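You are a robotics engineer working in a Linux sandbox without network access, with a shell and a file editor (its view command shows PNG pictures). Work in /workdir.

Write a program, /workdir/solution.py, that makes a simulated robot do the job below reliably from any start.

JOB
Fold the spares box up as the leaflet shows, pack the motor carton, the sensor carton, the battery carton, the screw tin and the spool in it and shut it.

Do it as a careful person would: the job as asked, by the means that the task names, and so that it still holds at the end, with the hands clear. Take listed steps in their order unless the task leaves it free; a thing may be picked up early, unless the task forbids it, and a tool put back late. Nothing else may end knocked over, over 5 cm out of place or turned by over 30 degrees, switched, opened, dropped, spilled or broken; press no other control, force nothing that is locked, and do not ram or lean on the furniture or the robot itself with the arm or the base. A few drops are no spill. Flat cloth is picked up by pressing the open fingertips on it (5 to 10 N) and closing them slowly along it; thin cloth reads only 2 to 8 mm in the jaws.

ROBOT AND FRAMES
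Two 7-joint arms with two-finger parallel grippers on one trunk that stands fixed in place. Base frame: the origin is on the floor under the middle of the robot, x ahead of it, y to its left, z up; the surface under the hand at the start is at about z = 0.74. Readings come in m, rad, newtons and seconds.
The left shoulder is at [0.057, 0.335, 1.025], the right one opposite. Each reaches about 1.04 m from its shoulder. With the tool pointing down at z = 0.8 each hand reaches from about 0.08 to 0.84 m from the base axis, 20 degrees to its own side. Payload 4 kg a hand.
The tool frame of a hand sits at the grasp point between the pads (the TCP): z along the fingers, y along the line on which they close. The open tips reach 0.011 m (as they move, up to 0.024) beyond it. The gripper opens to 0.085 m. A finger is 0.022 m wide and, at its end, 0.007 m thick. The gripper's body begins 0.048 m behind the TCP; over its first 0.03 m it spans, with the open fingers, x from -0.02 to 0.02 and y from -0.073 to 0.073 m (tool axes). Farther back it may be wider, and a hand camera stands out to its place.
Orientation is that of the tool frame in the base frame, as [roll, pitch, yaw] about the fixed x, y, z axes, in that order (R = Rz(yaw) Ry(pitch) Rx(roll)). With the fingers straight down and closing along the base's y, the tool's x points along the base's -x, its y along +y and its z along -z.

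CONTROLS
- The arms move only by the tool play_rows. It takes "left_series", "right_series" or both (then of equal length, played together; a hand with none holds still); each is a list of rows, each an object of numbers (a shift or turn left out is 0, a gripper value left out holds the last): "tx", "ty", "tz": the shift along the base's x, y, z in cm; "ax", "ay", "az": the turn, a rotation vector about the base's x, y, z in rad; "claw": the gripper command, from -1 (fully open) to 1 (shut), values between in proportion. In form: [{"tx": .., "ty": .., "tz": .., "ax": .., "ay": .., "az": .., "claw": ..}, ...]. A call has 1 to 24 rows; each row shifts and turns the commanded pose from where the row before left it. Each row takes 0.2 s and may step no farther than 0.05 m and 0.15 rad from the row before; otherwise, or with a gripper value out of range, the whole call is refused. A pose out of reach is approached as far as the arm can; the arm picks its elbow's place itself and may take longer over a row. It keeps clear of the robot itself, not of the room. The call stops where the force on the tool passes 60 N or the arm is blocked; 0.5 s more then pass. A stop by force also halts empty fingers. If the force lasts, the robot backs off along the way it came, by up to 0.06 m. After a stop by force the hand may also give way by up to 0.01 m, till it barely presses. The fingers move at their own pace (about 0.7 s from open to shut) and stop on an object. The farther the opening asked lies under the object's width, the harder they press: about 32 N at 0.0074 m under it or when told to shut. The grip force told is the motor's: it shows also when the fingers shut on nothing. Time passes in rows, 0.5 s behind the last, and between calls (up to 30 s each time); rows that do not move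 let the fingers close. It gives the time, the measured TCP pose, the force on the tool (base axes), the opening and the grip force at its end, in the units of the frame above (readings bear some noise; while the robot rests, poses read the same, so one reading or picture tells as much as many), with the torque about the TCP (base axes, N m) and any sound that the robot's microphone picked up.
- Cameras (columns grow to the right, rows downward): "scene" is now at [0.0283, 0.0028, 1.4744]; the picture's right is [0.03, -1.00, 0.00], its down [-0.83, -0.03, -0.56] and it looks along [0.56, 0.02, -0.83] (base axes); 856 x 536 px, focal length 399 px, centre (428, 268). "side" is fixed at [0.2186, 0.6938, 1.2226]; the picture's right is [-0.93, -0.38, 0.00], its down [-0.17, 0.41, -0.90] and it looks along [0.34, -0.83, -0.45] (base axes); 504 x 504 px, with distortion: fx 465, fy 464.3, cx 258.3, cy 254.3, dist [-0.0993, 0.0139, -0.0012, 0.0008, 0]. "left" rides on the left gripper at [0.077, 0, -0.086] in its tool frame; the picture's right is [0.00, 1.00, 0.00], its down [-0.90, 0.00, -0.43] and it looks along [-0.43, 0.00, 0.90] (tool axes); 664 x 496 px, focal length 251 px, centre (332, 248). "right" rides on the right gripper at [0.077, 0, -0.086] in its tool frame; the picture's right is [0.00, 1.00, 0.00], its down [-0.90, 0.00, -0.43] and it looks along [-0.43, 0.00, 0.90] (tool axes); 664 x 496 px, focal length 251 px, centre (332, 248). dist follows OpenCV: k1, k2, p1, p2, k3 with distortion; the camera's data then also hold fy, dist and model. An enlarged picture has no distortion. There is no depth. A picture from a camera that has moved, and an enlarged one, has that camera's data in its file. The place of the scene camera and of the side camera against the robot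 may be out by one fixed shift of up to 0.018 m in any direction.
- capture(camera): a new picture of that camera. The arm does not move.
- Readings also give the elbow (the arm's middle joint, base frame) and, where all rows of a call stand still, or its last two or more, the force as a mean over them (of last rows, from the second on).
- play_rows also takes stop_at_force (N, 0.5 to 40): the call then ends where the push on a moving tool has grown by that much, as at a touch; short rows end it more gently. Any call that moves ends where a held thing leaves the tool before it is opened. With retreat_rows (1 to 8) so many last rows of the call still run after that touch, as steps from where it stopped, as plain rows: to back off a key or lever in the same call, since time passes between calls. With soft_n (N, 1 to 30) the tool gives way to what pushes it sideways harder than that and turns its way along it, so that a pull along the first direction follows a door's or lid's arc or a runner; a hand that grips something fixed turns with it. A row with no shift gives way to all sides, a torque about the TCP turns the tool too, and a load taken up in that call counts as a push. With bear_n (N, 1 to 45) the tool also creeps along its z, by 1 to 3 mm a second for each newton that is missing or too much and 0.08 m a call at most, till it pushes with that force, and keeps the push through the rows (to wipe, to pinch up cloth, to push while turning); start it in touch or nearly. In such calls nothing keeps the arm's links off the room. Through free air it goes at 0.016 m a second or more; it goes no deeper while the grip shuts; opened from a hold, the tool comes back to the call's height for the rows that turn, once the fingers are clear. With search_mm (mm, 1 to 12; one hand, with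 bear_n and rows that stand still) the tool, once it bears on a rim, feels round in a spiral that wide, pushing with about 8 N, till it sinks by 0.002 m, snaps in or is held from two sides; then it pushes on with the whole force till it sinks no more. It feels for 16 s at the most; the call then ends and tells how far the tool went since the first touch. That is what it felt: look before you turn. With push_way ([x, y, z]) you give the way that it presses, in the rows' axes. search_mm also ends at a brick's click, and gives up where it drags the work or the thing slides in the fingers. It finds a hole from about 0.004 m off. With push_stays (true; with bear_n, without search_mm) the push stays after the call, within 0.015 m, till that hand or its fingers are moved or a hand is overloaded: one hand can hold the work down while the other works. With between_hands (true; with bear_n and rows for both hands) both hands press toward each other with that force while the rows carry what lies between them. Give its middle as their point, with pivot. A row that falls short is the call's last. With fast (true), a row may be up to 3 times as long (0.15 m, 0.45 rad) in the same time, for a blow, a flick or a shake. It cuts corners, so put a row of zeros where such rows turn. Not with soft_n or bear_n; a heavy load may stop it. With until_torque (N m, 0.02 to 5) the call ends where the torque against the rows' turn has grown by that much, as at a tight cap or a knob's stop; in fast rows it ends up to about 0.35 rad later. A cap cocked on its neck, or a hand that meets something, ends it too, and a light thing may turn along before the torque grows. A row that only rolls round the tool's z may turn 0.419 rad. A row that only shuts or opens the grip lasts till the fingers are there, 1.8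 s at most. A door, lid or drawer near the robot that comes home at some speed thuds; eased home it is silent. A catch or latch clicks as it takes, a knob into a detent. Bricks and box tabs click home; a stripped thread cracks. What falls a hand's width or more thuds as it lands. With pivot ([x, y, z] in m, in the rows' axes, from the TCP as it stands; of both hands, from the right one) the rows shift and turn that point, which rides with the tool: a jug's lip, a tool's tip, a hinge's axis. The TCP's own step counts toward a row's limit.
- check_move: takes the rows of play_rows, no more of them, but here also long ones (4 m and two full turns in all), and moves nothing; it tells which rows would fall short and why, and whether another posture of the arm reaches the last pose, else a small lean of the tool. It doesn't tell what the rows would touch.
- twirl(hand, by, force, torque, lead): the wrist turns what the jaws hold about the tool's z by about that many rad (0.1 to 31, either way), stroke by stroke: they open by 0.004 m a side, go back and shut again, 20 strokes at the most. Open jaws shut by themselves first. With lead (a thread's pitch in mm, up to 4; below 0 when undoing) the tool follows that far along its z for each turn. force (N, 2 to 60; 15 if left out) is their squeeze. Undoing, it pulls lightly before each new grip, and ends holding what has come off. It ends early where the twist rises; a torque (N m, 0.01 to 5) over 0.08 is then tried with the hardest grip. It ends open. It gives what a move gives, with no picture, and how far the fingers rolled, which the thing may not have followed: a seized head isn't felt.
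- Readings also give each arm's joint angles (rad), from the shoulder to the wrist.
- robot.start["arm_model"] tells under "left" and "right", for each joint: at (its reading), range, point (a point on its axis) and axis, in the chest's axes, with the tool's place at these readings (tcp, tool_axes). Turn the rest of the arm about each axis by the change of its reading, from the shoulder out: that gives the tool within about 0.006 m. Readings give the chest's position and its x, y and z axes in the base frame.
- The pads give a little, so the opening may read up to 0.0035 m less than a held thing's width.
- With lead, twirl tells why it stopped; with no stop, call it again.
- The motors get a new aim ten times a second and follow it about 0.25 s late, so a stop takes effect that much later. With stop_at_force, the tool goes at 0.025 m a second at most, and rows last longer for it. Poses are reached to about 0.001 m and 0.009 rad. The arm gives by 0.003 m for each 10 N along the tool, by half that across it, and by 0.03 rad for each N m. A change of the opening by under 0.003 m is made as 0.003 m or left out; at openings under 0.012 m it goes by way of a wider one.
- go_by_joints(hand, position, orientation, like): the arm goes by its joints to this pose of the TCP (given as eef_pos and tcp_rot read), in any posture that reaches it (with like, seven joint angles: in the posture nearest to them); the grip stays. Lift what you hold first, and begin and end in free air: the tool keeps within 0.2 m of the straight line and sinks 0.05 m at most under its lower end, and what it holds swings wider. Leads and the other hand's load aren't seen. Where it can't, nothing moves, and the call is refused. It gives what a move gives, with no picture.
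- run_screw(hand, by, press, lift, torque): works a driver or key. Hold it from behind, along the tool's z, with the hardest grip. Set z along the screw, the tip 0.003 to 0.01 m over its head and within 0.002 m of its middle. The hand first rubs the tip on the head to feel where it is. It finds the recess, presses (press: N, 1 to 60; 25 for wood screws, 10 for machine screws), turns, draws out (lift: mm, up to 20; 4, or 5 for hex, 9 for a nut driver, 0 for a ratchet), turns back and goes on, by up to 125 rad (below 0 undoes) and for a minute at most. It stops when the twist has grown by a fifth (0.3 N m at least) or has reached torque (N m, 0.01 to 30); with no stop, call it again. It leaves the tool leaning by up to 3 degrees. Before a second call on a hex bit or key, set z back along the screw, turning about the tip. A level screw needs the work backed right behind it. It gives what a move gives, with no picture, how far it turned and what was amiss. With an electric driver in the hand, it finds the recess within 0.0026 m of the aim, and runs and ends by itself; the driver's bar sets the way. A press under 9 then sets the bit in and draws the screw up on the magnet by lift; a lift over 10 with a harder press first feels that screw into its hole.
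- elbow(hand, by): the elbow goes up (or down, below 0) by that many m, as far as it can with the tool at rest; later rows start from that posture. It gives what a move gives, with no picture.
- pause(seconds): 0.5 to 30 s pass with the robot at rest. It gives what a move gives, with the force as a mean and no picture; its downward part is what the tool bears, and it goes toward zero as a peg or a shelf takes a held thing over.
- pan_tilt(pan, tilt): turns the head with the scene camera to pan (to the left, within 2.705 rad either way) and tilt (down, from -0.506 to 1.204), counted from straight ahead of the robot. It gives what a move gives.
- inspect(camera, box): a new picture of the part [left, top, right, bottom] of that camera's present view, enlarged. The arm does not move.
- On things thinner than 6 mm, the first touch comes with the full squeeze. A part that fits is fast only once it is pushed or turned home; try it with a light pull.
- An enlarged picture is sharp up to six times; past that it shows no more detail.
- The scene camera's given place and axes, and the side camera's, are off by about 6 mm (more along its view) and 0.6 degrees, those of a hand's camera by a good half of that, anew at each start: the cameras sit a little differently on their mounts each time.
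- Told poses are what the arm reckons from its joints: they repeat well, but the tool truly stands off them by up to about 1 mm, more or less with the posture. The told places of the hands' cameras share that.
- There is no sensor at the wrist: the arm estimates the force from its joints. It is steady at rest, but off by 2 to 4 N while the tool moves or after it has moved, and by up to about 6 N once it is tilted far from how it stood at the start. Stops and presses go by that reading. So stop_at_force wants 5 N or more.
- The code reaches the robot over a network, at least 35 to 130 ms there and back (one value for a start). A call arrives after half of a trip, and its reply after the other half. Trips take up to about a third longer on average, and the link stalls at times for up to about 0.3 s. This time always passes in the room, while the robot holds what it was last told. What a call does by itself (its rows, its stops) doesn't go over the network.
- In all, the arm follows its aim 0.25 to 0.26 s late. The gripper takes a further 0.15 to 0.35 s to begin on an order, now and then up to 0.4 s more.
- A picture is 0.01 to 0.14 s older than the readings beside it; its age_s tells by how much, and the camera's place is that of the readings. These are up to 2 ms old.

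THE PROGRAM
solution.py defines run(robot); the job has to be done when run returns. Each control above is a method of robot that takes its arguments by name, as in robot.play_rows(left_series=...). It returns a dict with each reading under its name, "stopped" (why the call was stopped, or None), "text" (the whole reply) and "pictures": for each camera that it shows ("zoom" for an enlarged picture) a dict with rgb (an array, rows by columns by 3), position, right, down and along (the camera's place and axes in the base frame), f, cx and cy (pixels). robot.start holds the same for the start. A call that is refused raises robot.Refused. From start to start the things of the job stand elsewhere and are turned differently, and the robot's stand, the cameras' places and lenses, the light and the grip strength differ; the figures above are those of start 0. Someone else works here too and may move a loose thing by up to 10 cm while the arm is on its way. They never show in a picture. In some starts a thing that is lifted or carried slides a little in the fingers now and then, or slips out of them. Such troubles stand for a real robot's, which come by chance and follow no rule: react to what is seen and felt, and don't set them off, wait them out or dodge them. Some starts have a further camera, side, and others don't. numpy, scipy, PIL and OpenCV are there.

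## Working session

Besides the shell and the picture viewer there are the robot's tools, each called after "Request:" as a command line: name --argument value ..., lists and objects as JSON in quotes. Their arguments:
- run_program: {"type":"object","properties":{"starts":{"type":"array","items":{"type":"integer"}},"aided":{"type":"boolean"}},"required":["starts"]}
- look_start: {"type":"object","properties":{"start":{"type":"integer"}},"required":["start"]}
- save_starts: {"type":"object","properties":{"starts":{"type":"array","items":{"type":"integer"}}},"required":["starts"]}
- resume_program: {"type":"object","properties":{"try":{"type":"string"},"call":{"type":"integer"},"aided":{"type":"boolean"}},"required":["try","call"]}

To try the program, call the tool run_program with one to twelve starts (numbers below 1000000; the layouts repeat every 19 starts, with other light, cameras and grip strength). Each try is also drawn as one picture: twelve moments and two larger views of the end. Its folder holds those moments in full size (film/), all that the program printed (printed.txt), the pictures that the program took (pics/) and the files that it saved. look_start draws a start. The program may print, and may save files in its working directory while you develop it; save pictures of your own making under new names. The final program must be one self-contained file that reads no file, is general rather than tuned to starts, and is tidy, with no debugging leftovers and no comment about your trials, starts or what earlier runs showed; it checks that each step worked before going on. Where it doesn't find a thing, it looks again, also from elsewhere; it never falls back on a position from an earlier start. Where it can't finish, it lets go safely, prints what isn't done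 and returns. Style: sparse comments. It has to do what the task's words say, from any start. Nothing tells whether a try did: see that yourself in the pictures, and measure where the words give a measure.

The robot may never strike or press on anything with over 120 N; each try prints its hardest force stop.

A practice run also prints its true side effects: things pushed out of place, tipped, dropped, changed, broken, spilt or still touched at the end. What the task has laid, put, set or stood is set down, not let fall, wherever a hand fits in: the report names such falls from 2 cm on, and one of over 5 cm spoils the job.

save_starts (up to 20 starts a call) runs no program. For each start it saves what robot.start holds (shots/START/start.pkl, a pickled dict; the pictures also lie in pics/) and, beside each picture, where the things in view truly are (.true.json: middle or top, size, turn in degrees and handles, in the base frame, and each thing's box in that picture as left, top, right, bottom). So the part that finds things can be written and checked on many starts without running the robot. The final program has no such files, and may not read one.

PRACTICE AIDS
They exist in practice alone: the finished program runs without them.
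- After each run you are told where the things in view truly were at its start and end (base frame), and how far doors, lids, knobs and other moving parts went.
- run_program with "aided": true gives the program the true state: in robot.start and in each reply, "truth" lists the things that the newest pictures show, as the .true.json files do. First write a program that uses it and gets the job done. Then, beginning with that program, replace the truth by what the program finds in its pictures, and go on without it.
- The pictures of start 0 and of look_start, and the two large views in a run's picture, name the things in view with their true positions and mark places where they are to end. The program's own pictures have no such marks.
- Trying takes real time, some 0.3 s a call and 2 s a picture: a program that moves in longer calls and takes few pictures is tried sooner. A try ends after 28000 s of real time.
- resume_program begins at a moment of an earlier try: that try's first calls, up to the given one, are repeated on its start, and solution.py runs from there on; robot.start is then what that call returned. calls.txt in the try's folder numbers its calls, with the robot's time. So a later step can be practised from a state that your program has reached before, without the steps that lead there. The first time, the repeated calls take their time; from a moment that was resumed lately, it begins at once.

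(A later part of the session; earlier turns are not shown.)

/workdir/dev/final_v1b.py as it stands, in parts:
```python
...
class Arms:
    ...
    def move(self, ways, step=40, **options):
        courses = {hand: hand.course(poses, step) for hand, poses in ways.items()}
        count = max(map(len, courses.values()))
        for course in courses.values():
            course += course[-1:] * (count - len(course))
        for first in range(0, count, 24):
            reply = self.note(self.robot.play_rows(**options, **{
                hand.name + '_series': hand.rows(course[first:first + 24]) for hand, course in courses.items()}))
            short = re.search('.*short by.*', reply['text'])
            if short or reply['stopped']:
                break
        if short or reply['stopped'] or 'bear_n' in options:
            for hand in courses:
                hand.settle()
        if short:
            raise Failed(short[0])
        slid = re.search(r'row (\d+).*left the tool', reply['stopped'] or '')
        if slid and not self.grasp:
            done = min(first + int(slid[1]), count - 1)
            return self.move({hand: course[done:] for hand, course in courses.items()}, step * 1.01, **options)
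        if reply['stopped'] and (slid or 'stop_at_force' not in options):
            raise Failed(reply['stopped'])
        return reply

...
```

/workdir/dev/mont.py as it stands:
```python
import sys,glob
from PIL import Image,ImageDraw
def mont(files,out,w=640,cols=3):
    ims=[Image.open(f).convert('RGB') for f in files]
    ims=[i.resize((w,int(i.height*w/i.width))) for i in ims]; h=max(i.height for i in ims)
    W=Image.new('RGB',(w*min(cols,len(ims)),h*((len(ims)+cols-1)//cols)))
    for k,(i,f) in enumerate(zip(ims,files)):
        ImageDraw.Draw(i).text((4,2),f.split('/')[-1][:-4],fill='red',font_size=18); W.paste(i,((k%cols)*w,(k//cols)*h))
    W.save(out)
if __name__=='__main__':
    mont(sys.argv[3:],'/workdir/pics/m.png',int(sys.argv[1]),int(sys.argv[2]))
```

Request:
run_program --starts '[209,211,212,213,214,217,218,219,220,221]'

```text
start 209: the program ran to its end; ended at 949 s after 455 calls; force stops 0; side effects: none; picture: runs/063_start209/film.png
truly, at the start (base frame, m): spares box middle [0.458, 0.016, 0.741], turned 162.0 degrees; motor carton middle [0.679, 0.111, 0.75], turned -84.0 degrees; spares box inside top [0.457, 0.014, 0.743], turned 162.0 degrees; sensor carton middle [0.651, 0.209, 0.749], turned -56.0 degrees; battery carton middle [0.687, -0.002, 0.748], turned -51.0 degrees; screw tin middle [0.704, -0.091, 0.748], turned 114.0 degrees; spool middle [0.623, -0.149, 0.749], turned 150.0 degrees; spares box inner wall middle [0.506, 0.163, 0.741], turned to 0.0 degrees (shut 90.0, open 0.0); spares box wall top middle [0.498, 0.137, 0.741], turned to -0.0 degrees (shut 90.0, open 0.0); spares box back wall middle [0.426, -0.08, 0.741], turned to -0.0 degrees (shut 90.0, open 0.0); spares box lid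 middle [0.396, -0.171, 0.741], turned to 0.0 degrees (shut 90.0, open 0.0); spares box right front ear middle [0.38, 0.149, 0.741], turned to -0.0 degrees (shut 90.0, open 0.0); spares box front wall middle [0.489, 0.111, 0.741], turned to -0.0 degrees (shut 90.0, open 0.0); spares box left lid wing middle [0.496, -0.207, 0.741], turned to 0.0 degrees (shut 90.0, open 0.0); spares box left back ear middle [0.536, -0.116, 0.741], turned to 0.0 degrees (shut 90.0, open 0.0); spares box right lid wing middle [0.295, -0.141, 0.741], turned to 0.0 degrees (shut 90.0, open 0.0)
truly, at the end (base frame, m): spares box middle [0.444, 0.052, 0.741], turned 179.0 degrees; motor carton middle [0.406, 0.081, 0.753], turned 179.0 degrees; spares box inside top [0.444, 0.051, 0.743], turned 179.0 degrees; sensor carton middle [0.498, 0.023, 0.752], turned 178.0 degrees; battery carton middle [0.487, 0.074, 0.751], turned -1.0 degrees; screw tin middle [0.387, 0.024, 0.751], turned 113.0 degrees; spool middle [0.437, 0.018, 0.752], turned 146.0 degrees; alcohol bottle middle [0.453, -0.358, 0.786], turned -90.0 degrees; flux bottle middle [0.392, -0.358, 0.772], turned -90.0 degrees; lens fluid bottle middle [0.335, -0.358, 0.781], turned -90.0 degrees; glue remover bottle middle [0.515, -0.358, 0.777], turned -90.0 degrees; cleaning caddy middle [0.42, -0.55, 0.754], turned -90.0 degrees; contact cleaner bottle middle [0.575, -0.358, 0.79], turned -90.0 degrees; main controller module middle [0.575, 0.547, 0.746], turned -90.0 degrees; blue cloth middle [0.609, -0.549, 0.75], its own corners [[0.547, -0.411, 0.741], [0.546, -0.697, 0.741], [0.689, -0.688, 0.741], [0.66, -0.397, 0.743]], 45% lying open; spares box wall top middle [0.446, 0.126, 0.789], turned to 90.9 degrees (shut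 90.0, open 0.0)
truly, parts that move: spares box inner wall turns from 90 (shut) to 0 (open) degrees: 0 at the start, 0 to 122.4 on the way, 88.3 at the end; spares box wall top turns from 90 (shut) to 0 (open) degrees: -0 at the start, -0 to 92.6 on the way, 90.9 at the end; spares box back wall turns from 90 (shut) to 0 (open) degrees: -0 at the start, -0.1 to 90.5 on the way, 87.3 at the end; spares box lid turns from 90 (shut) to 0 (open) degrees: 0 at the start, -2.8 to 91.9 on the way, 91.9 at the end; spares box right front ear turns from 90 (shut) to 0 (open) degrees: -0 at the start, -22.5 to 147.5 on the way, 89.6 at the end; spares box front wall turns from 90 (shut) to 0 (open) degrees: -0 at the start, -0.1 to 91.6 on the way, 89.4 at the end; spares box left lid wing turns from 90 (shut) to 0 (open) degrees: 0 at the start, 0 to 165.6 on the way, 97.4 at the end; spares box left back ear turns from 90 (shut) to 0 (open) degrees: 0 at the start, -12.8 to 147.6 on the way, 89.4 at the end
pack the battery carton: stopped in row 8 (left hand): the held thing left the tool; the commanded pose is now the measured one

start 211: the program ran to its end; ended at 931 s after 451 calls; force stops 0; side effects: none; picture: runs/063_start211/film.png
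truly, at the start (base frame, m): spares box middle [0.499, -0.05, 0.741], turned 156.0 degrees; motor carton middle [0.72, 0.259, 0.75], turned -94.0 degrees; spares box inside top [0.498, -0.052, 0.743], turned 156.0 degrees; sensor carton middle [0.73, 0.048, 0.749], turned -54.0 degrees; battery carton middle [0.678, -0.126, 0.748], turned 63.0 degrees; screw tin middle [0.734, -0.035, 0.748], turned 5.0 degrees; spool middle [0.775, -0.115, 0.749], turned 84.0 degrees; spares box inner wall middle [0.561, 0.091, 0.741], turned to -0.0 degrees (shut 90.0, open 0.0); spares box wall top middle [0.55, 0.067, 0.741], turned to -0.0 degrees (shut 90.0, open 0.0); spares box right front ear middle [0.434, 0.09, 0.741], turned to -0.0 degrees (shut 90.0, open 0.0); spares box front wall middle [0.539, 0.042, 0.741], turned to -0.0 degrees (shut 90.0, open 0.0); alcohol bottle middle [0.503, -0.408, 0.786], turned -90.0 degrees; spares box left lid wing middle [0.515, -0.275, 0.741], turned to 0.0 degrees (shut 90.0, open 0.0); spares box lid middle [0.419, -0.23, 0.741], turned to -0.0 degrees (shut 90.0, open 0.0); flux bottle middle [0.442, -0.408, 0.772], turned -90.0 degrees; lens fluid bottle middle [0.385, -0.408, 0.781], turned -90.0 degrees
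truly, at the end (base frame, m): spares box middle [0.498, 0.009, 0.741], turned 179.0 degrees; motor carton middle [0.459, 0.037, 0.753], turned 179.0 degrees; spares box inside top [0.498, 0.007, 0.743], turned 179.0 degrees; sensor carton middle [0.547, -0.021, 0.752], turned -179.0 degrees; battery carton middle [0.542, 0.031, 0.751], turned 179.0 degrees; screw tin middle [0.443, -0.018, 0.751], turned 5.0 degrees; spool middle [0.492, -0.025, 0.752], turned 81.0 degrees; lens fluid bottle middle [0.385, -0.408, 0.781], turned -90.0 degrees; flux bottle middle [0.442, -0.408, 0.772], turned -90.0 degrees; alcohol bottle middle [0.503, -0.408, 0.786], turned -90.0 degrees; glue remover bottle middle [0.565, -0.408, 0.777], turned -90.0 degrees; contact cleaner bottle middle [0.625, -0.408, 0.79], turned -90.0 degrees; cleaning caddy middle [0.47, -0.6, 0.754], turned -90.0 degrees; main controller module middle [0.625, 0.497, 0.746], turned -90.0 degrees; motor driver module middle [0.687, 0.51, 0.75], turned -90.0 degrees; blue cloth middle [0.659, -0.599, 0.75], its own corners [[0.597, -0.461, 0.741], [0.596, -0.747, 0.741], [0.739, -0.738, 0.741], [0.71, -0.447, 0.743]], 45% lying open
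truly, parts that move: spares box inner wall turns from 90 (shut) to 0 (open) degrees: -0 at the start, -0 to 123.9 on the way, 86 at the end; spares box wall top turns from 90 (shut) to 0 (open) degrees: -0 at the start, -0 to 95 on the way, 93.2 at the end; spares box right front ear turns from 90 (shut) to 0 (open) degrees: -0 at the start, -19 to 148.2 on the way, 89.6 at the end; spares box front wall turns from 90 (shut) to 0 (open) degrees: -0 at the start, -0.1 to 91.6 on the way, 89.4 at the end; spares box left lid wing turns from 90 (shut) to 0 (open) degrees: 0 at the start, 0 to 165.7 on the way, 97.7 at the end; spares box lid turns from 90 (shut) to 0 (open) degrees: -0 at the start, -2.4 to 92.6 on the way, 92.6 at the end; spares box lid flap turns from 90 (shut) to 0 (open) degrees: 0 at the start, 0 to 104 on the way, 86.9 at the end; spares box right side turns from 90 (shut) to 0 (open) degrees: 0 at the start, 0 to 142.9 on the way, 89.7 at the end

start 212: the program ran to its end; ended at 468 s after 221 calls; force stops 0; side effects: kit box front is still touched; kit box inner is still touched; picture: runs/063_start212/film.png
truly, at the start (base frame, m): spares box middle [0.55, 0.092, 0.741], turned -168.0 degrees; motor carton middle [0.756, 0.037, 0.75], turned 104.0 degrees; spares box inside top [0.55, 0.09, 0.743], turned -168.0 degrees; sensor carton middle [0.778, 0.203, 0.749], turned 153.0 degrees; battery carton middle [0.803, 0.263, 0.748], turned -177.0 degrees; screw tin middle [0.769, -0.21, 0.748], turned 179.0 degrees; spool middle [0.803, -0.042, 0.749], turned 91.0 degrees; spares box inner wall middle [0.517, 0.244, 0.741], turned to 0.0 degrees (shut 90.0, open 0.0); spares box wall top middle [0.523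, 0.217, 0.741], turned to -0.0 degrees (shut 90.0, open 0.0); spares box front wall middle [0.528, 0.191, 0.741], turned to -0.0 degrees (shut 90.0, open 0.0); spares box right front ear middle [0.415, 0.168, 0.741], turned to -0.0 degrees (shut 90.0, open 0.0); spares box left front ear middle [0.641, 0.216, 0.741], turned to -0.0 degrees (shut 90.0, open 0.0); alcohol bottle middle [0.553, -0.308, 0.786], turned -90.0 degrees; flux bottle middle [0.492, -0.308, 0.772], turned -90.0 degrees; spares box right side middle [0.436, 0.068, 0.741], turned to 0.0 degrees (shut 90.0, open 0.0); lens fluid bottle middle [0.435, -0.308, 0.781], turned -90.0 degrees
truly, at the end (base frame, m): spares box middle [0.426, 0.381, 0.902], turned -177.0 degrees; motor carton middle [0.756, 0.037, 0.75], turned 104.0 degrees; spares box inside top [0.426, 0.379, 0.903], turned -177.0 degrees; sensor carton middle [0.778, 0.203, 0.749], turned 153.0 degrees; battery carton middle [0.803, 0.263, 0.748], turned -177.0 degrees; screw tin middle [0.769, -0.21, 0.748], turned 179.0 degrees; spool middle [0.803, -0.042, 0.749], turned 91.0 degrees; spares box right front ear middle [0.371, 0.428, 0.973], turned to 88.9 degrees (shut 90.0, open 0.0); spares box wall top middle [0.438, 0.423, 0.986], turned to 37.4 degrees (shut 90.0, open 0.0); spares box inner wall middle [0.436, 0.41, 0.967], turned to 91.0 degrees (shut 90.0, open 0.0); spares box front wall middle [0.434, 0.436, 0.963], turned to 83.8 degrees (shut 90.0, open 0.0); spares box right side middle [0.338, 0.364, 0.939], turned to 86.8 degrees (shut 90.0, open 0.0); spares box left front ear middle [0.496, 0.434, 0.951], turned to 88.9 degrees (shut 90.0, open 0.0); spares box left side middle [0.521, 0.373, 0.907], turned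 to 86.8 degrees (shut 90.0, open 0.0); spares box right back ear middle [0.361, 0.302, 0.897], turned to 88.2 degrees (shut 90.0, open 0.0); spares box left back ear middle [0.491, 0.307, 0.874], turned to 86.2 degrees (shut 90.0, open 0.0)
truly, parts that move: spares box inner wall turns from 90 (shut) to 0 (open) degrees: 0 at the start, 0 to 125.1 on the way, 91 at the end; spares box wall top turns from 90 (shut) to 0 (open) degrees: -0 at the start, -0 to 58.3 on the way, 37.4 at the end; spares box front wall turns from 90 (shut) to 0 (open) degrees: -0 at the start, -0 to 92 on the way, 83.8 at the end; spares box right front ear turns from 90 (shut) to 0 (open) degrees: -0 at the start, -24.1 to 147.8 on the way, 88.9 at the end; spares box left front ear turns from 90 (shut) to 0 (open) degrees: -0 at the start, -9.8 to 146.7 on the way, 88.9 at the end; spares box right side turns from 90 (shut) to 0 (open) degrees: 0 at the start, 0 to 144.8 on the way, 86.8 at the end; spares box right back ear turns from 90 (shut) to 0 (open) degrees: 0 at the start, -24.1 to 149.7 on the way, 88.2 at the end; spares box back wall turns from 90 (shut) to 0 (open) degrees: -0 at the start, -0 to 0.1 on the way, 0 at the end
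lock the front wall: right hand out of reach, approached as far as the arm can: row 11 (row 11: joint 4 at its end (1 is at the shoulder); short by 0.006 m and 0.14 rad)
lock the front wall: the box is not where it was
lock the front wall: the box is not where it was
lock the front wall: the box is not where it was
lock the front wall: the box is not where it was
not done: lock the front wall, fold the flap, fold the near wing, fold the far wing, raise the back wall, pack the motor carton, pack the sensor carton, pack the battery carton, pack the screw tin, pack the spool, check the contents, shut the lid

start 213: the program ran to its end; ended at 935 s after 452 calls; force stops 0; side effects: none; picture: runs/063_start213/film.png
truly, at the start (base frame, m): spares box middle [0.456, 0.058, 0.741], turned 157.0 degrees; motor carton middle [0.654, 0.188, 0.75], turned -143.0 degrees; spares box inside top [0.455, 0.057, 0.743], turned 157.0 degrees; sensor carton middle [0.571, 0.232, 0.749], turned -31.0 degrees; battery carton middle [0.647, 0.064, 0.748], turned 14.0 degrees; screw tin middle [0.593, -0.129, 0.748], turned 22.0 degrees; spool middle [0.565, -0.299, 0.749], turned 84.0 degrees; spares box inner wall middle [0.515, 0.201, 0.741], turned to 0.0 degrees (shut 90.0, open 0.0); spares box wall top middle [0.505, 0.177, 0.741], turned to 0.0 degrees (shut 90.0, open 0.0); spares box front wall middle [0.494, 0.151, 0.741], turned to -0.0 degrees (shut 90.0, open 0.0); spares box right front ear middle [0.388, 0.197, 0.741], turned to -0.0 degrees (shut 90.0, open 0.0); spares box left lid wing middle [0.476, -0.166, 0.741], turned to 0.0 degrees (shut 90.0, open 0.0); contact cleaner bottle middle [0.525, -0.408, 0.79], turned -90.0 degrees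; spares box left back ear middle [0.524, -0.079, 0.741], turned to 0.0 degrees (shut 90.0, open 0.0); glue remover bottle middle [0.465, -0.408, 0.777], turned -90.0 degrees; spares box lid middle [0.38, -0.123, 0.741], turned to 0.0 degrees (shut 90.0, open 0.0)
truly, at the end (base frame, m): spares box middle [0.427, 0.014, 0.741], turned 179.0 degrees; motor carton middle [0.39, 0.042, 0.753], turned 179.0 degrees; spares box inside top [0.427, 0.012, 0.743], turned 179.0 degrees; sensor carton middle [0.478, -0.016, 0.752], turned 179.0 degrees; battery carton middle [0.47, 0.038, 0.751], turned -1.0 degrees; screw tin middle [0.37, -0.013, 0.751], turned 80.0 degrees; spool middle [0.42, -0.02, 0.752], turned 82.0 degrees; alcohol bottle middle [0.403, -0.408, 0.786], turned -90.0 degrees; glue remover bottle middle [0.465, -0.408, 0.777], turned -90.0 degrees; flux bottle middle [0.342, -0.408, 0.772], turned -90.0 degrees; contact cleaner bottle middle [0.525, -0.408, 0.79], turned -90.0 degrees; lens fluid bottle middle [0.285, -0.408, 0.781], turned -90.0 degrees; main controller module middle [0.525, 0.497, 0.746], turned -90.0 degrees; cleaning caddy middle [0.37, -0.6, 0.754], turned -90.0 degrees; motor driver module middle [0.587, 0.51, 0.75], turned -90.0 degrees; blue cloth middle [0.559, -0.599, 0.75], its own corners [[0.497, -0.461, 0.741], [0.496, -0.747, 0.741], [0.639, -0.738, 0.741], [0.61, -0.447, 0.743]], 45% lying open
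truly, parts that move: spares box inner wall turns from 90 (shut) to 0 (open) degrees: 0 at the start, 0 to 123.2 on the way, 86 at the end; spares box wall top turns from 90 (shut) to 0 (open) degrees: 0 at the start, 0 to 95 on the way, 93.1 at the end; spares box front wall turns from 90 (shut) to 0 (open) degrees: -0 at the start, -0.1 to 91 on the way, 89.4 at the end; spares box right front ear turns from 90 (shut) to 0 (open) degrees: -0 at the start, -21.1 to 148.4 on the way, 89.6 at the end; spares box left lid wing turns from 90 (shut) to 0 (open) degrees: 0 at the start, 0 to 164.9 on the way, 97.5 at the end; spares box left back ear turns from 90 (shut) to 0 (open) degrees: 0 at the start, -13.6 to 145.3 on the way, 89.4 at the end; spares box lid turns from 90 (shut) to 0 (open) degrees: 0 at the start, -3.1 to 92.3 on the way, 92.3 at the end; spares box lid flap turns from 90 (shut) to 0 (open) degrees: 0 at the start, 0 to 109.2 on the way, 87.2 at the end

start 214: the program ran to its end; ended at 1101 s after 534 calls; force stops 0; side effects: none; picture: runs/063_start214/film.png
truly, at the start (base frame, m): spares box middle [0.385, 0.131, 0.741], turned -171.0 degrees; motor carton middle [0.58, 0.267, 0.75], turned 94.0 degrees; spares box inside top [0.385, 0.13, 0.743], turned -171.0 degrees; sensor carton middle [0.632, 0.085, 0.749], turned 19.0 degrees; battery carton middle [0.603, -0.121, 0.748], turned -153.0 degrees; screw tin middle [0.608, -0.055, 0.748], turned -101.0 degrees; spool middle [0.622, 0.011, 0.749], turned 171.0 degrees; spares box left front ear middle [0.483, 0.251, 0.741], turned to -0.0 degrees (shut 90.0, open 0.0); spares box wall top middle [0.364, 0.258, 0.741], turned to -0.0 degrees (shut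 90.0, open 0.0); spares box inner wall middle [0.36, 0.285, 0.741], turned to 0.0 degrees (shut 90.0, open 0.0); spares box front wall middle [0.369, 0.231, 0.741], turned to -0.0 degrees (shut 90.0, open 0.0); spares box left side middle [0.499, 0.15, 0.741], turned to 0.0 degrees (shut 90.0, open 0.0); spares box lid flap middle [0.431, -0.152, 0.741], turned to 0.0 degrees (shut 90.0, open 0.0); spares box lid middle [0.416, -0.062, 0.741], turned to 0.0 degrees (shut 90.0, open 0.0); alcohol bottle middle [0.403, -0.308, 0.786], turned -90.0 degrees; contact cleaner bottle middle [0.525, -0.308, 0.79], turned -90.0 degrees
truly, at the end (base frame, m): spares box middle [0.423, 0.101, 0.741], turned -178.0 degrees; motor carton middle [0.385, 0.127, 0.753], turned 2.0 degrees; spares box inside top [0.423, 0.099, 0.743], turned -178.0 degrees; sensor carton middle [0.474, 0.072, 0.752], turned 2.0 degrees; battery carton middle [0.465, 0.126, 0.751], turned 2.0 degrees; screw tin middle [0.367, 0.072, 0.751], turned -38.0 degrees; spool middle [0.416, 0.068, 0.752], turned 142.0 degrees; alcohol bottle middle [0.403, -0.308, 0.786], turned -90.0 degrees; glue remover bottle middle [0.465, -0.308, 0.777], turned -90.0 degrees; cleaning caddy middle [0.37, -0.5, 0.754], turned -90.0 degrees; flux bottle middle [0.342, -0.308, 0.772], turned -90.0 degrees; contact cleaner bottle middle [0.525, -0.308, 0.79], turned -90.0 degrees; lens fluid bottle middle [0.285, -0.308, 0.781], turned -90.0 degrees; blue cloth middle [0.558, -0.499, 0.75], its own corners [[0.496, -0.361, 0.741], [0.496, -0.647, 0.741], [0.639, -0.638, 0.741], [0.61, -0.347, 0.743]], 45% lying open; spares box wall top middle [0.421, 0.174, 0.789], turned to 93.1 degrees (shut 90.0, open 0.0); main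 controller module middle [0.525, 0.597, 0.746], turned -90.0 degrees
truly, parts that move: spares box left front ear turns from 90 (shut) to 0 (open) degrees: -0 at the start, -17 to 147.7 on the way, 89.6 at the end; spares box wall top turns from 90 (shut) to 0 (open) degrees: -0 at the start, -0 to 95 on the way, 93.1 at the end; spares box inner wall turns from 90 (shut) to 0 (open) degrees: 0 at the start, 0 to 122.6 on the way, 86 at the end; spares box front wall turns from 90 (shut) to 0 (open) degrees: -0 at the start, -0.1 to 91.2 on the way, 89.4 at the end; spares box left side turns from 90 (shut) to 0 (open) degrees: 0 at the start, 0 to 142.2 on the way, 89.7 at the end; spares box lid flap turns from 90 (shut) to 0 (open) degrees: 0 at the start, 0 to 107.1 on the way, 86.7 at the end; spares box lid turns from 90 (shut) to 0 (open) degrees: 0 at the start, -3.1 to 92.9 on the way, 92.9 at the end; spares box right front ear turns from 90 (shut) to 0 (open) degrees: -0 at the start, -22.5 to 147.6 on the way, 89.6 at the end
fold the near side wall: the screw tin is not in the fingers
fold the near back ear: the spool is not in the fingers

start 217: the program ran to its end; ended at 895 s after 428 calls; force stops 0; side effects: none; picture: runs/063_start217/film.png
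truly, at the start (base frame, m): spares box middle [0.449, -0.02, 0.741], turned -175.0 degrees; motor carton middle [0.63, 0.137, 0.75], turned 104.0 degrees; spares box inside top [0.449, -0.021, 0.743], turned -175.0 degrees; sensor carton middle [0.701, 0.12, 0.749], turned 98.0 degrees; battery carton middle [0.721, 0.0, 0.748], turned -137.0 degrees; screw tin middle [0.724, -0.15, 0.748], turned 96.0 degrees; spool middle [0.65, -0.246, 0.749], turned -31.0 degrees; spares box lid middle [0.465, -0.215, 0.741], turned to 0.0 degrees (shut 90.0, open 0.0); spares box lid flap middle [0.473, -0.306, 0.741], turned to 0.0 degrees (shut 90.0, open 0.0); alcohol bottle middle [0.453, -0.408, 0.786], turned -90.0 degrees; spares box left lid wing middle [0.57, -0.21, 0.741], turned to 0.0 degrees (shut 90.0, open 0.0); glue remover bottle middle [0.515, -0.408, 0.777], turned -90.0 degrees; contact cleaner bottle middle [0.575, -0.408, 0.79], turned -90.0 degrees; spares box right lid wing middle [0.361, -0.227, 0.741], turned to 0.0 degrees (shut 90.0, open 0.0); spares box back wall middle [0.457, -0.12, 0.741], turned to -0.0 degrees (shut 90.0, open 0.0); flux bottle middle [0.392, -0.408, 0.772], turned -90.0 degrees
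truly, at the end (base frame, m): spares box middle [0.445, 0.012, 0.741], turned 179.0 degrees; motor carton middle [0.408, 0.039, 0.753], turned -2.0 degrees; spares box inside top [0.444, 0.01, 0.743], turned 179.0 degrees; sensor carton middle [0.494, -0.019, 0.752], turned -2.0 degrees; battery carton middle [0.489, 0.033, 0.751], turned 179.0 degrees; screw tin middle [0.387, -0.016, 0.751], turned 95.0 degrees; spool middle [0.438, -0.021, 0.752], turned -35.0 degrees; alcohol bottle middle [0.453, -0.408, 0.786], turned -90.0 degrees; flux bottle middle [0.392, -0.408, 0.772], turned -90.0 degrees; lens fluid bottle middle [0.335, -0.408, 0.781], turned -90.0 degrees; glue remover bottle middle [0.515, -0.408, 0.777], turned -90.0 degrees; contact cleaner bottle middle [0.575, -0.408, 0.79], turned -90.0 degrees; cleaning caddy middle [0.42, -0.6, 0.754], turned -90.0 degrees; main controller module middle [0.575, 0.497, 0.746], turned -90.0 degrees; motor driver module middle [0.637, 0.51, 0.75], turned -90.0 degrees; blue cloth middle [0.609, -0.599, 0.75], its own corners [[0.547, -0.461, 0.741], [0.546, -0.747, 0.741], [0.689, -0.738, 0.741], [0.66, -0.447, 0.743]], 45% lying open
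truly, parts that move: spares box lid turns from 90 (shut) to 0 (open) degrees: 0 at the start, -3.4 to 92.1 on the way, 92.1 at the end; spares box lid flap turns from 90 (shut) to 0 (open) degrees: 0 at the start, 0 to 105 on the way, 87.4 at the end; spares box left lid wing turns from 90 (shut) to 0 (open) degrees: 0 at the start, 0 to 168.8 on the way, 100.3 at the end; spares box right lid wing turns from 90 (shut) to 0 (open) degrees: 0 at the start, 0 to 169.1 on the way, 101.2 at the end; spares box back wall turns from 90 (shut) to 0 (open) degrees: -0 at the start, -0.1 to 90.5 on the way, 87.4 at the end; spares box right front ear turns from 90 (shut) to 0 (open) degrees: -0 at the start, -18.7 to 148.2 on the way, 89.6 at the end; spares box right side turns from 90 (shut) to 0 (open) degrees: 0 at the start, 0 to 142.8 on the way, 89.6 at the end; spares box front wall turns from 90 (shut) to 0 (open) degrees: -0 at the start, -0.1 to 92.1 on the way, 89.4 at the end
raise the back wall: right hand out of reach, approached as far as the arm can: row 1 (row 1: the arm can't take that pose from this posture; short by 0.0 m and 0.052 rad)

start 218: the program ran to its end; ended at 950 s after 453 calls; force stops 0; side effects: none; picture: runs/063_start218/film.png
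truly, at the start (base frame, m): spares box middle [0.44, -0.064, 0.741], turned -163.0 degrees; motor carton middle [0.709, 0.141, 0.75], turned 155.0 degrees; spares box inside top [0.441, -0.065, 0.743], turned -163.0 degrees; sensor carton middle [0.661, -0.013, 0.749], turned -153.0 degrees; battery carton middle [0.591, 0.09, 0.748], turned 91.0 degrees; screw tin middle [0.691, -0.127, 0.748], turned -35.0 degrees; spool middle [0.672, -0.346, 0.749], turned 116.0 degrees; spares box lid middle [0.499, -0.251, 0.741], turned to 0.0 degrees (shut 90.0, open 0.0); spares box left front ear middle [0.52, 0.069, 0.741], turned to -0.0 degrees (shut 90.0, open 0.0); spares box right lid wing middle [0.399, -0.285, 0.741], turned to 0.0 degrees (shut 90.0, open 0.0); spares box lid flap middle [0.526, -0.338, 0.741], turned to 0.0 degrees (shut 90.0, open 0.0); spares box back wall middle [0.47, -0.16, 0.741], turned to -0.0 degrees (shut 90.0, open 0.0); spares box left lid wing middle [0.6, -0.222, 0.741], turned to 0.0 degrees (shut 90.0, open 0.0); spares box inner wall middle [0.394, 0.084, 0.741], turned to 0.0 degrees (shut 90.0, open 0.0); spares box right back ear middle [0.36, -0.194, 0.741], turned to 0.0 degrees (shut 90.0, open 0.0); spares box wall top middle [0.402, 0.059, 0.741], turned to -0.0 degrees (shut 90.0, open 0.0)
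truly, at the end (base frame, m): spares box middle [0.44, 0.052, 0.741], turned -180.0 degrees; motor carton middle [0.4, 0.079, 0.753], turned 0.0 degrees; spares box inside top [0.44, 0.051, 0.743], turned -180.0 degrees; sensor carton middle [0.489, 0.022, 0.752], turned -180.0 degrees; battery carton middle [0.482, 0.075, 0.751], turned 0.0 degrees; screw tin middle [0.385, 0.024, 0.751], turned -35.0 degrees; spool middle [0.435, 0.019, 0.752], turned 117.0 degrees; alcohol bottle middle [0.453, -0.458, 0.786], turned -90.0 degrees; flux bottle middle [0.392, -0.458, 0.772], turned -90.0 degrees; lens fluid bottle middle [0.335, -0.458, 0.781], turned -90.0 degrees; glue remover bottle middle [0.515, -0.458, 0.777], turned -90.0 degrees; contact cleaner bottle middle [0.575, -0.458, 0.79], turned -90.0 degrees; main controller module middle [0.575, 0.447, 0.746], turned -90.0 degrees; cleaning caddy middle [0.42, -0.65, 0.754], turned -90.0 degrees; motor driver module middle [0.637, 0.46, 0.75], turned -90.0 degrees; spares box wall top middle [0.44, 0.126, 0.789], turned to 93.1 degrees (shut 90.0, open 0.0)
truly, parts that move: spares box lid turns from 90 (shut) to 0 (open) degrees: 0 at the start, -2.7 to 92.8 on the way, 92.8 at the end; spares box left front ear turns from 90 (shut) to 0 (open) degrees: -0 at the start, -10.2 to 147 on the way, 89.6 at the end; spares box right lid wing turns from 90 (shut) to 0 (open) degrees: 0 at the start, 0 to 165.3 on the way, 98.8 at the end; spares box lid flap turns from 90 (shut) to 0 (open) degrees: 0 at the start, 0 to 107.8 on the way, 86.9 at the end; spares box back wall turns from 90 (shut) to 0 (open) degrees: -0 at the start, -0.1 to 90.5 on the way, 87.4 at the end; spares box left lid wing turns from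 90 (shut) to 0 (open) degrees: 0 at the start, 0 to 167.5 on the way, 100 at the end; spares box inner wall turns from 90 (shut) to 0 (open) degrees: 0 at the start, 0 to 122.3 on the way, 86 at the end; spares box right back ear turns from 90 (shut) to 0 (open) degrees: 0 at the start, -23.5 to 148 on the way, 89.4 at the end

start 219: the program ran to its end; ended at 1030 s after 496 calls; force stops 0; side effects: none; picture: runs/063_start219/film.png
truly, at the start (base frame, m): spares box middle [0.506, 0.062, 0.741], turned 152.0 degrees; motor carton middle [0.758, 0.181, 0.75], turned -111.0 degrees; spares box inside top [0.505, 0.06, 0.743], turned 152.0 degrees; sensor carton middle [0.671, 0.228, 0.749], turned 1.0 degrees; battery carton middle [0.744, 0.071, 0.748], turned -54.0 degrees; screw tin middle [0.664, -0.082, 0.748], turned 34.0 degrees; spool middle [0.738, -0.157, 0.749], turned -86.0 degrees; spares box left lid wing middle [0.506, -0.164, 0.741], turned to 0.0 degrees (shut 90.0, open 0.0); alcohol bottle middle [0.503, -0.358, 0.786], turned -90.0 degrees; glue remover bottle middle [0.565, -0.358, 0.777], turned -90.0 degrees; spares box lid middle [0.414, -0.112, 0.741], turned to -0.0 degrees (shut 90.0, open 0.0); spares box left back ear middle [0.561, -0.081, 0.741], turned to 0.0 degrees (shut 90.0, open 0.0); flux bottle middle [0.442, -0.358, 0.772], turned -90.0 degrees; spares box lid flap middle [0.372, -0.193, 0.741], turned to 0.0 degrees (shut 90.0, open 0.0); contact cleaner bottle middle [0.625, -0.358, 0.79], turned -90.0 degrees; lens fluid bottle middle [0.385, -0.358, 0.781], turned -90.0 degrees
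truly, at the end (base frame, m): spares box middle [0.5, 0.059, 0.741], turned 178.0 degrees; motor carton middle [0.464, 0.086, 0.753], turned 178.0 degrees; spares box inside top [0.5, 0.057, 0.743], turned 178.0 degrees; sensor carton middle [0.548, 0.026, 0.752], turned -3.0 degrees; battery carton middle [0.543, 0.079, 0.751], turned -3.0 degrees; screw tin middle [0.441, 0.033, 0.751], turned 93.0 degrees; spool middle [0.492, 0.026, 0.752], turned -88.0 degrees; lens fluid bottle middle [0.385, -0.358, 0.781], turned -90.0 degrees; flux bottle middle [0.442, -0.358, 0.772], turned -90.0 degrees; alcohol bottle middle [0.503, -0.358, 0.786], turned -90.0 degrees; glue remover bottle middle [0.565, -0.358, 0.777], turned -90.0 degrees; cleaning caddy middle [0.47, -0.55, 0.754], turned -90.0 degrees; contact cleaner bottle middle [0.625, -0.358, 0.79], turned -90.0 degrees; main controller module middle [0.625, 0.547, 0.746], turned -90.0 degrees; spares box right front ear middle [0.44, 0.134, 0.766], turned to 89.6 degrees (shut 90.0, open 0.0); spares box wall top middle [0.503, 0.132, 0.789], turned to 91.8 degrees (shut 90.0, open 0.0)
truly, parts that move: spares box left lid wing turns from 90 (shut) to 0 (open) degrees: 0 at the start, 0 to 166.5 on the way, 98.5 at the end; spares box lid turns from 90 (shut) to 0 (open) degrees: -0 at the start, -4 to 92.1 on the way, 92.1 at the end; spares box left back ear turns from 90 (shut) to 0 (open) degrees: 0 at the start, -9.6 to 145.2 on the way, 89.4 at the end; spares box lid flap turns from 90 (shut) to 0 (open) degrees: 0 at the start, 0 to 107.1 on the way, 87.4 at the end; spares box right front ear turns from 90 (shut) to 0 (open) degrees: -0 at the start, -18.8 to 148 on the way, 89.6 at the end; spares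 box right side turns from 90 (shut) to 0 (open) degrees: 0 at the start, 0 to 142.8 on the way, 89.5 at the end; spares box right back ear turns from 90 (shut) to 0 (open) degrees: 0 at the start, -18.7 to 150.5 on the way, 89.4 at the end; spares box back wall turns from 90 (shut) to 0 (open) degrees: -0 at the start, -0.1 to 90.5 on the way, 87.4 at the end
pack the battery carton: the battery carton is not in the fingers
shut the lid: the lid did not stay shut

start 220: the program ran to its end; ended at 955 s after 482 calls; force stops 0; side effects: none; picture: runs/063_start220/film.png
truly, at the start (base frame, m): spares box middle [0.446, -0.009, 0.741], turned 172.0 degrees; motor carton middle [0.658, 0.243, 0.75], turned -3.0 degrees; spares box inside top [0.445, -0.011, 0.743], turned 172.0 degrees; sensor carton middle [0.623, 0.163, 0.749], turned -125.0 degrees; battery carton middle [0.655, 0.059, 0.748], turned -53.0 degrees; screw tin middle [0.656, -0.207, 0.748], turned -53.0 degrees; spool middle [0.638, -0.111, 0.749], turned -71.0 degrees; alcohol bottle middle [0.453, -0.358, 0.786], turned -90.0 degrees; spares box left lid wing middle [0.523, -0.221, 0.741], turned to 0.0 degrees (shut 90.0, open 0.0); glue remover bottle middle [0.515, -0.358, 0.777], turned -90.0 degrees; contact cleaner bottle middle [0.575, -0.358, 0.79], turned -90.0 degrees; spares box lid middle [0.419, -0.204, 0.741], turned to 0.0 degrees (shut 90.0, open 0.0); spares box lid flap middle [0.406, -0.294, 0.741], turned to 0.0 degrees (shut 90.0, open 0.0); flux bottle middle [0.392, -0.358, 0.772], turned -90.0 degrees; spares box left back ear middle [0.546, -0.124, 0.741], turned to 0.0 degrees (shut 90.0, open 0.0); spares box back wall middle [0.432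, -0.109, 0.741], turned to -0.0 degrees (shut 90.0, open 0.0)
truly, at the end (base frame, m): spares box middle [0.439, 0.051, 0.741], turned -180.0 degrees; motor carton middle [0.401, 0.078, 0.753], turned 0.0 degrees; spares box inside top [0.439, 0.049, 0.743], turned -180.0 degrees; sensor carton middle [0.489, 0.021, 0.752], turned -180.0 degrees; battery carton middle [0.483, 0.074, 0.751], turned -180.0 degrees; screw tin middle [0.384, 0.021, 0.751], turned -55.0 degrees; spool middle [0.434, 0.017, 0.752], turned -72.0 degrees; alcohol bottle middle [0.453, -0.358, 0.786], turned -90.0 degrees; flux bottle middle [0.392, -0.358, 0.772], turned -90.0 degrees; lens fluid bottle middle [0.335, -0.358, 0.781], turned -90.0 degrees; glue remover bottle middle [0.515, -0.358, 0.777], turned -90.0 degrees; cleaning caddy middle [0.42, -0.55, 0.754], turned -90.0 degrees; contact cleaner bottle middle [0.575, -0.358, 0.79], turned -90.0 degrees; main controller module middle [0.575, 0.547, 0.746], turned -90.0 degrees; blue cloth middle [0.609, -0.549, 0.75], its own corners [[0.547, -0.411, 0.741], [0.546, -0.697, 0.741], [0.689, -0.688, 0.741], [0.66, -0.397, 0.743]], 45% lying open; spares box wall top middle [0.439, 0.125, 0.789], turned to 93.1 degrees (shut 90.0, open 0.0)
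truly, parts that move: spares box left lid wing turns from 90 (shut) to 0 (open) degrees: 0 at the start, 0 to 169.1 on the way, 101 at the end; spares box lid turns from 90 (shut) to 0 (open) degrees: 0 at the start, -2.5 to 92.9 on the way, 92.9 at the end; spares box lid flap turns from 90 (shut) to 0 (open) degrees: 0 at the start, 0 to 105 on the way, 86.7 at the end; spares box left back ear turns from 90 (shut) to 0 (open) degrees: 0 at the start, -13.1 to 147 on the way, 89.4 at the end; spares box back wall turns from 90 (shut) to 0 (open) degrees: -0 at the start, -0.1 to 90.5 on the way, 87.4 at the end; spares box right side turns from 90 (shut) to 0 (open) degrees: 0 at the start, 0 to 145 on the way, 89.7 at the end; spares box right front ear turns from 90 (shut) to 0 (open) degrees: -0 at the start, -24.6 to 148.3 on the way, 89.6 at the end; spares box right back ear turns from 90 (shut) to 0 (open) degrees: 0 at the start, -24.6 to 148.9 on the way, 89.4 at the end

start 221: the program ran to its end; ended at 959 s after 451 calls; force stops 0; side effects: none; picture: runs/063_start221/film.png
truly, at the start (base frame, m): spares box middle [0.431, -0.111, 0.741], turned -169.0 degrees; motor carton middle [0.636, 0.09, 0.75], turned 80.0 degrees; spares box inside top [0.431, -0.112, 0.743], turned -169.0 degrees; sensor carton middle [0.502, 0.135, 0.749], turned -91.0 degrees; battery carton middle [0.673, -0.168, 0.748], turned -94.0 degrees; screw tin middle [0.626, -0.261, 0.748], turned -158.0 degrees; spool middle [0.636, -0.082, 0.749], turned 170.0 degrees; spares box lid middle [0.467, -0.304, 0.741], turned to 0.0 degrees (shut 90.0, open 0.0); spares box inner wall middle [0.402, 0.042, 0.741], turned to 0.0 degrees (shut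 90.0, open 0.0); contact cleaner bottle middle [0.525, -0.458, 0.79], turned -90.0 degrees; alcohol bottle middle [0.403, -0.458, 0.786], turned -90.0 degrees; glue remover bottle middle [0.465, -0.458, 0.777], turned -90.0 degrees; spares box wall top middle [0.407, 0.015, 0.741], turned to -0.0 degrees (shut 90.0, open 0.0); spares box back wall middle [0.449, -0.21, 0.741], turned to -0.0 degrees (shut 90.0, open 0.0); spares box right lid wing middle [0.364, -0.326, 0.741], turned to 0.0 degrees (shut 90.0, open 0.0); spares box lid flap middle [0.484, -0.393, 0.741], turned to 0.0 degrees (shut 90.0, open 0.0)
truly, at the end (base frame, m): spares box middle [0.428, 0.051, 0.741], turned 180.0 degrees; motor carton middle [0.389, 0.079, 0.753], turned 0.0 degrees; spares box inside top [0.428, 0.049, 0.743], turned 180.0 degrees; sensor carton middle [0.477, 0.022, 0.752], turned 180.0 degrees; battery carton middle [0.47, 0.074, 0.751], turned -1.0 degrees; screw tin middle [0.37, 0.023, 0.751], turned -158.0 degrees; spool middle [0.42, 0.016, 0.752], turned 169.0 degrees; alcohol bottle middle [0.403, -0.458, 0.786], turned -90.0 degrees; glue remover bottle middle [0.465, -0.458, 0.777], turned -90.0 degrees; flux bottle middle [0.342, -0.458, 0.772], turned -90.0 degrees; contact cleaner bottle middle [0.525, -0.458, 0.79], turned -90.0 degrees; lens fluid bottle middle [0.285, -0.458, 0.781], turned -90.0 degrees; main controller module middle [0.525, 0.447, 0.746], turned -90.0 degrees; motor driver module middle [0.587, 0.46, 0.75], turned -90.0 degrees; cleaning caddy middle [0.37, -0.65, 0.754], turned -90.0 degrees; spares box wall top middle [0.428, 0.125, 0.79], turned to 89.5 degrees (shut 90.0, open 0.0)
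truly, parts that move: spares box lid turns from 90 (shut) to 0 (open) degrees: 0 at the start, -4.2 to 91.4 on the way, 91.4 at the end; spares box inner wall turns from 90 (shut) to 0 (open) degrees: 0 at the start, 0 to 125 on the way, 89.6 at the end; spares box wall top turns from 90 (shut) to 0 (open) degrees: -0 at the start, -0 to 91.6 on the way, 89.5 at the end; spares box back wall turns from 90 (shut) to 0 (open) degrees: -0 at the start, -0.1 to 90.5 on the way, 87.3 at the end; spares box right lid wing turns from 90 (shut) to 0 (open) degrees: 0 at the start, 0 to 166.4 on the way, 99.5 at the end; spares box lid flap turns from 90 (shut) to 0 (open) degrees: 0 at the start, 0 to 107.1 on the way, 88 at the end; spares box front wall turns from 90 (shut) to 0 (open) degrees: -0 at the start, -0 to 92.1 on the way, 89.4 at the end; spares box right front ear turns from 90 (shut) to 0 (open) degrees: -0 at the start, -20.1 to 149.6 on the way, 89.6 at the end
```

```bash
cd /workdir; tail -52 runs/063_start219/calls.txt | tr '\n' ';' | sed 's/play_rows/p/g'; echo; grep -n "" runs/063_start212/calls.txt | sed -n '205,232p' | cut -d: -f2 | tr '\n' ';' | sed 's/play_rows/p/g'; echo; P=$(ls runs/063_start219/pics/*.png | tail -7); echo $P; python3 dev/mont.py 420 3 $P $(ls runs/063_start212/film/* | tail -3 | head -2)
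```

```text
445 899.3 s capture;446 903.5 s p;447 903.6 s inspect;448 904.8 s inspect;449 905.6 s inspect;450 912.2 s p;451 915.4 s p;452 917.0 s p;453 917.1 s inspect;454 918.1 s p;455 921.9 s p;456 923.0 s p;457 926.3 s p;458 929.3 s p;459 931.5 s p;460 933.3 s p;461 935.1 s p;462 939.1 s p;463 940.9 s p;464 942.5 s p;465 943.7 s p;466 945.4 s p;467 947.0 s pause;468 948.3 s p;469 949.5 s p;470 954.9 s p;471 957.9 s p;472 963.4 s pause;473 963.5 s inspect;474 967.1 s p;475 967.1 s inspect;476 969.6 s inspect;477 977.4 s p;478 980.5 s p;479 982.1 s p;480 982.2 s inspect;481 983.5 s p;482 986.2 s p;483 989.5 s p;484 991.3 s p;485 993.1 s p;486 997.1 s p;487 998.9 s p;488 1000.5 s p;489 1002.3 s p;490 1012.9 s pause;491 1014.2 s p;492 1015.9 s p;493 1021.4 s p;494 1024.3 s p;495 1029.9 s pause;496 1030.0 s inspect;
205 453.9 s pause;206 454.0 s capture;207 454.2 s inspect;208 456.1 s p;209 456.2 s inspect;210 458.1 s p;211 459.2 s pause;212 459.3 s capture;213 459.6 s inspect;214 461.5 s p;215 461.6 s inspect;216 463.5 s p;217 464.8 s pause;218 464.9 s capture;219 465.1 s inspect;220 467.0 s p;221 468.2 s p;
runs/063_start219/pics/500_zoom.png runs/063_start219/pics/504_zoom.png runs/063_start219/pics/525_zoom.png runs/063_start219/pics/527_zoom.png runs/063_start219/pics/528_zoom.png runs/063_start219/pics/533_zoom.png runs/063_start219/pics/550_zoom.png
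```

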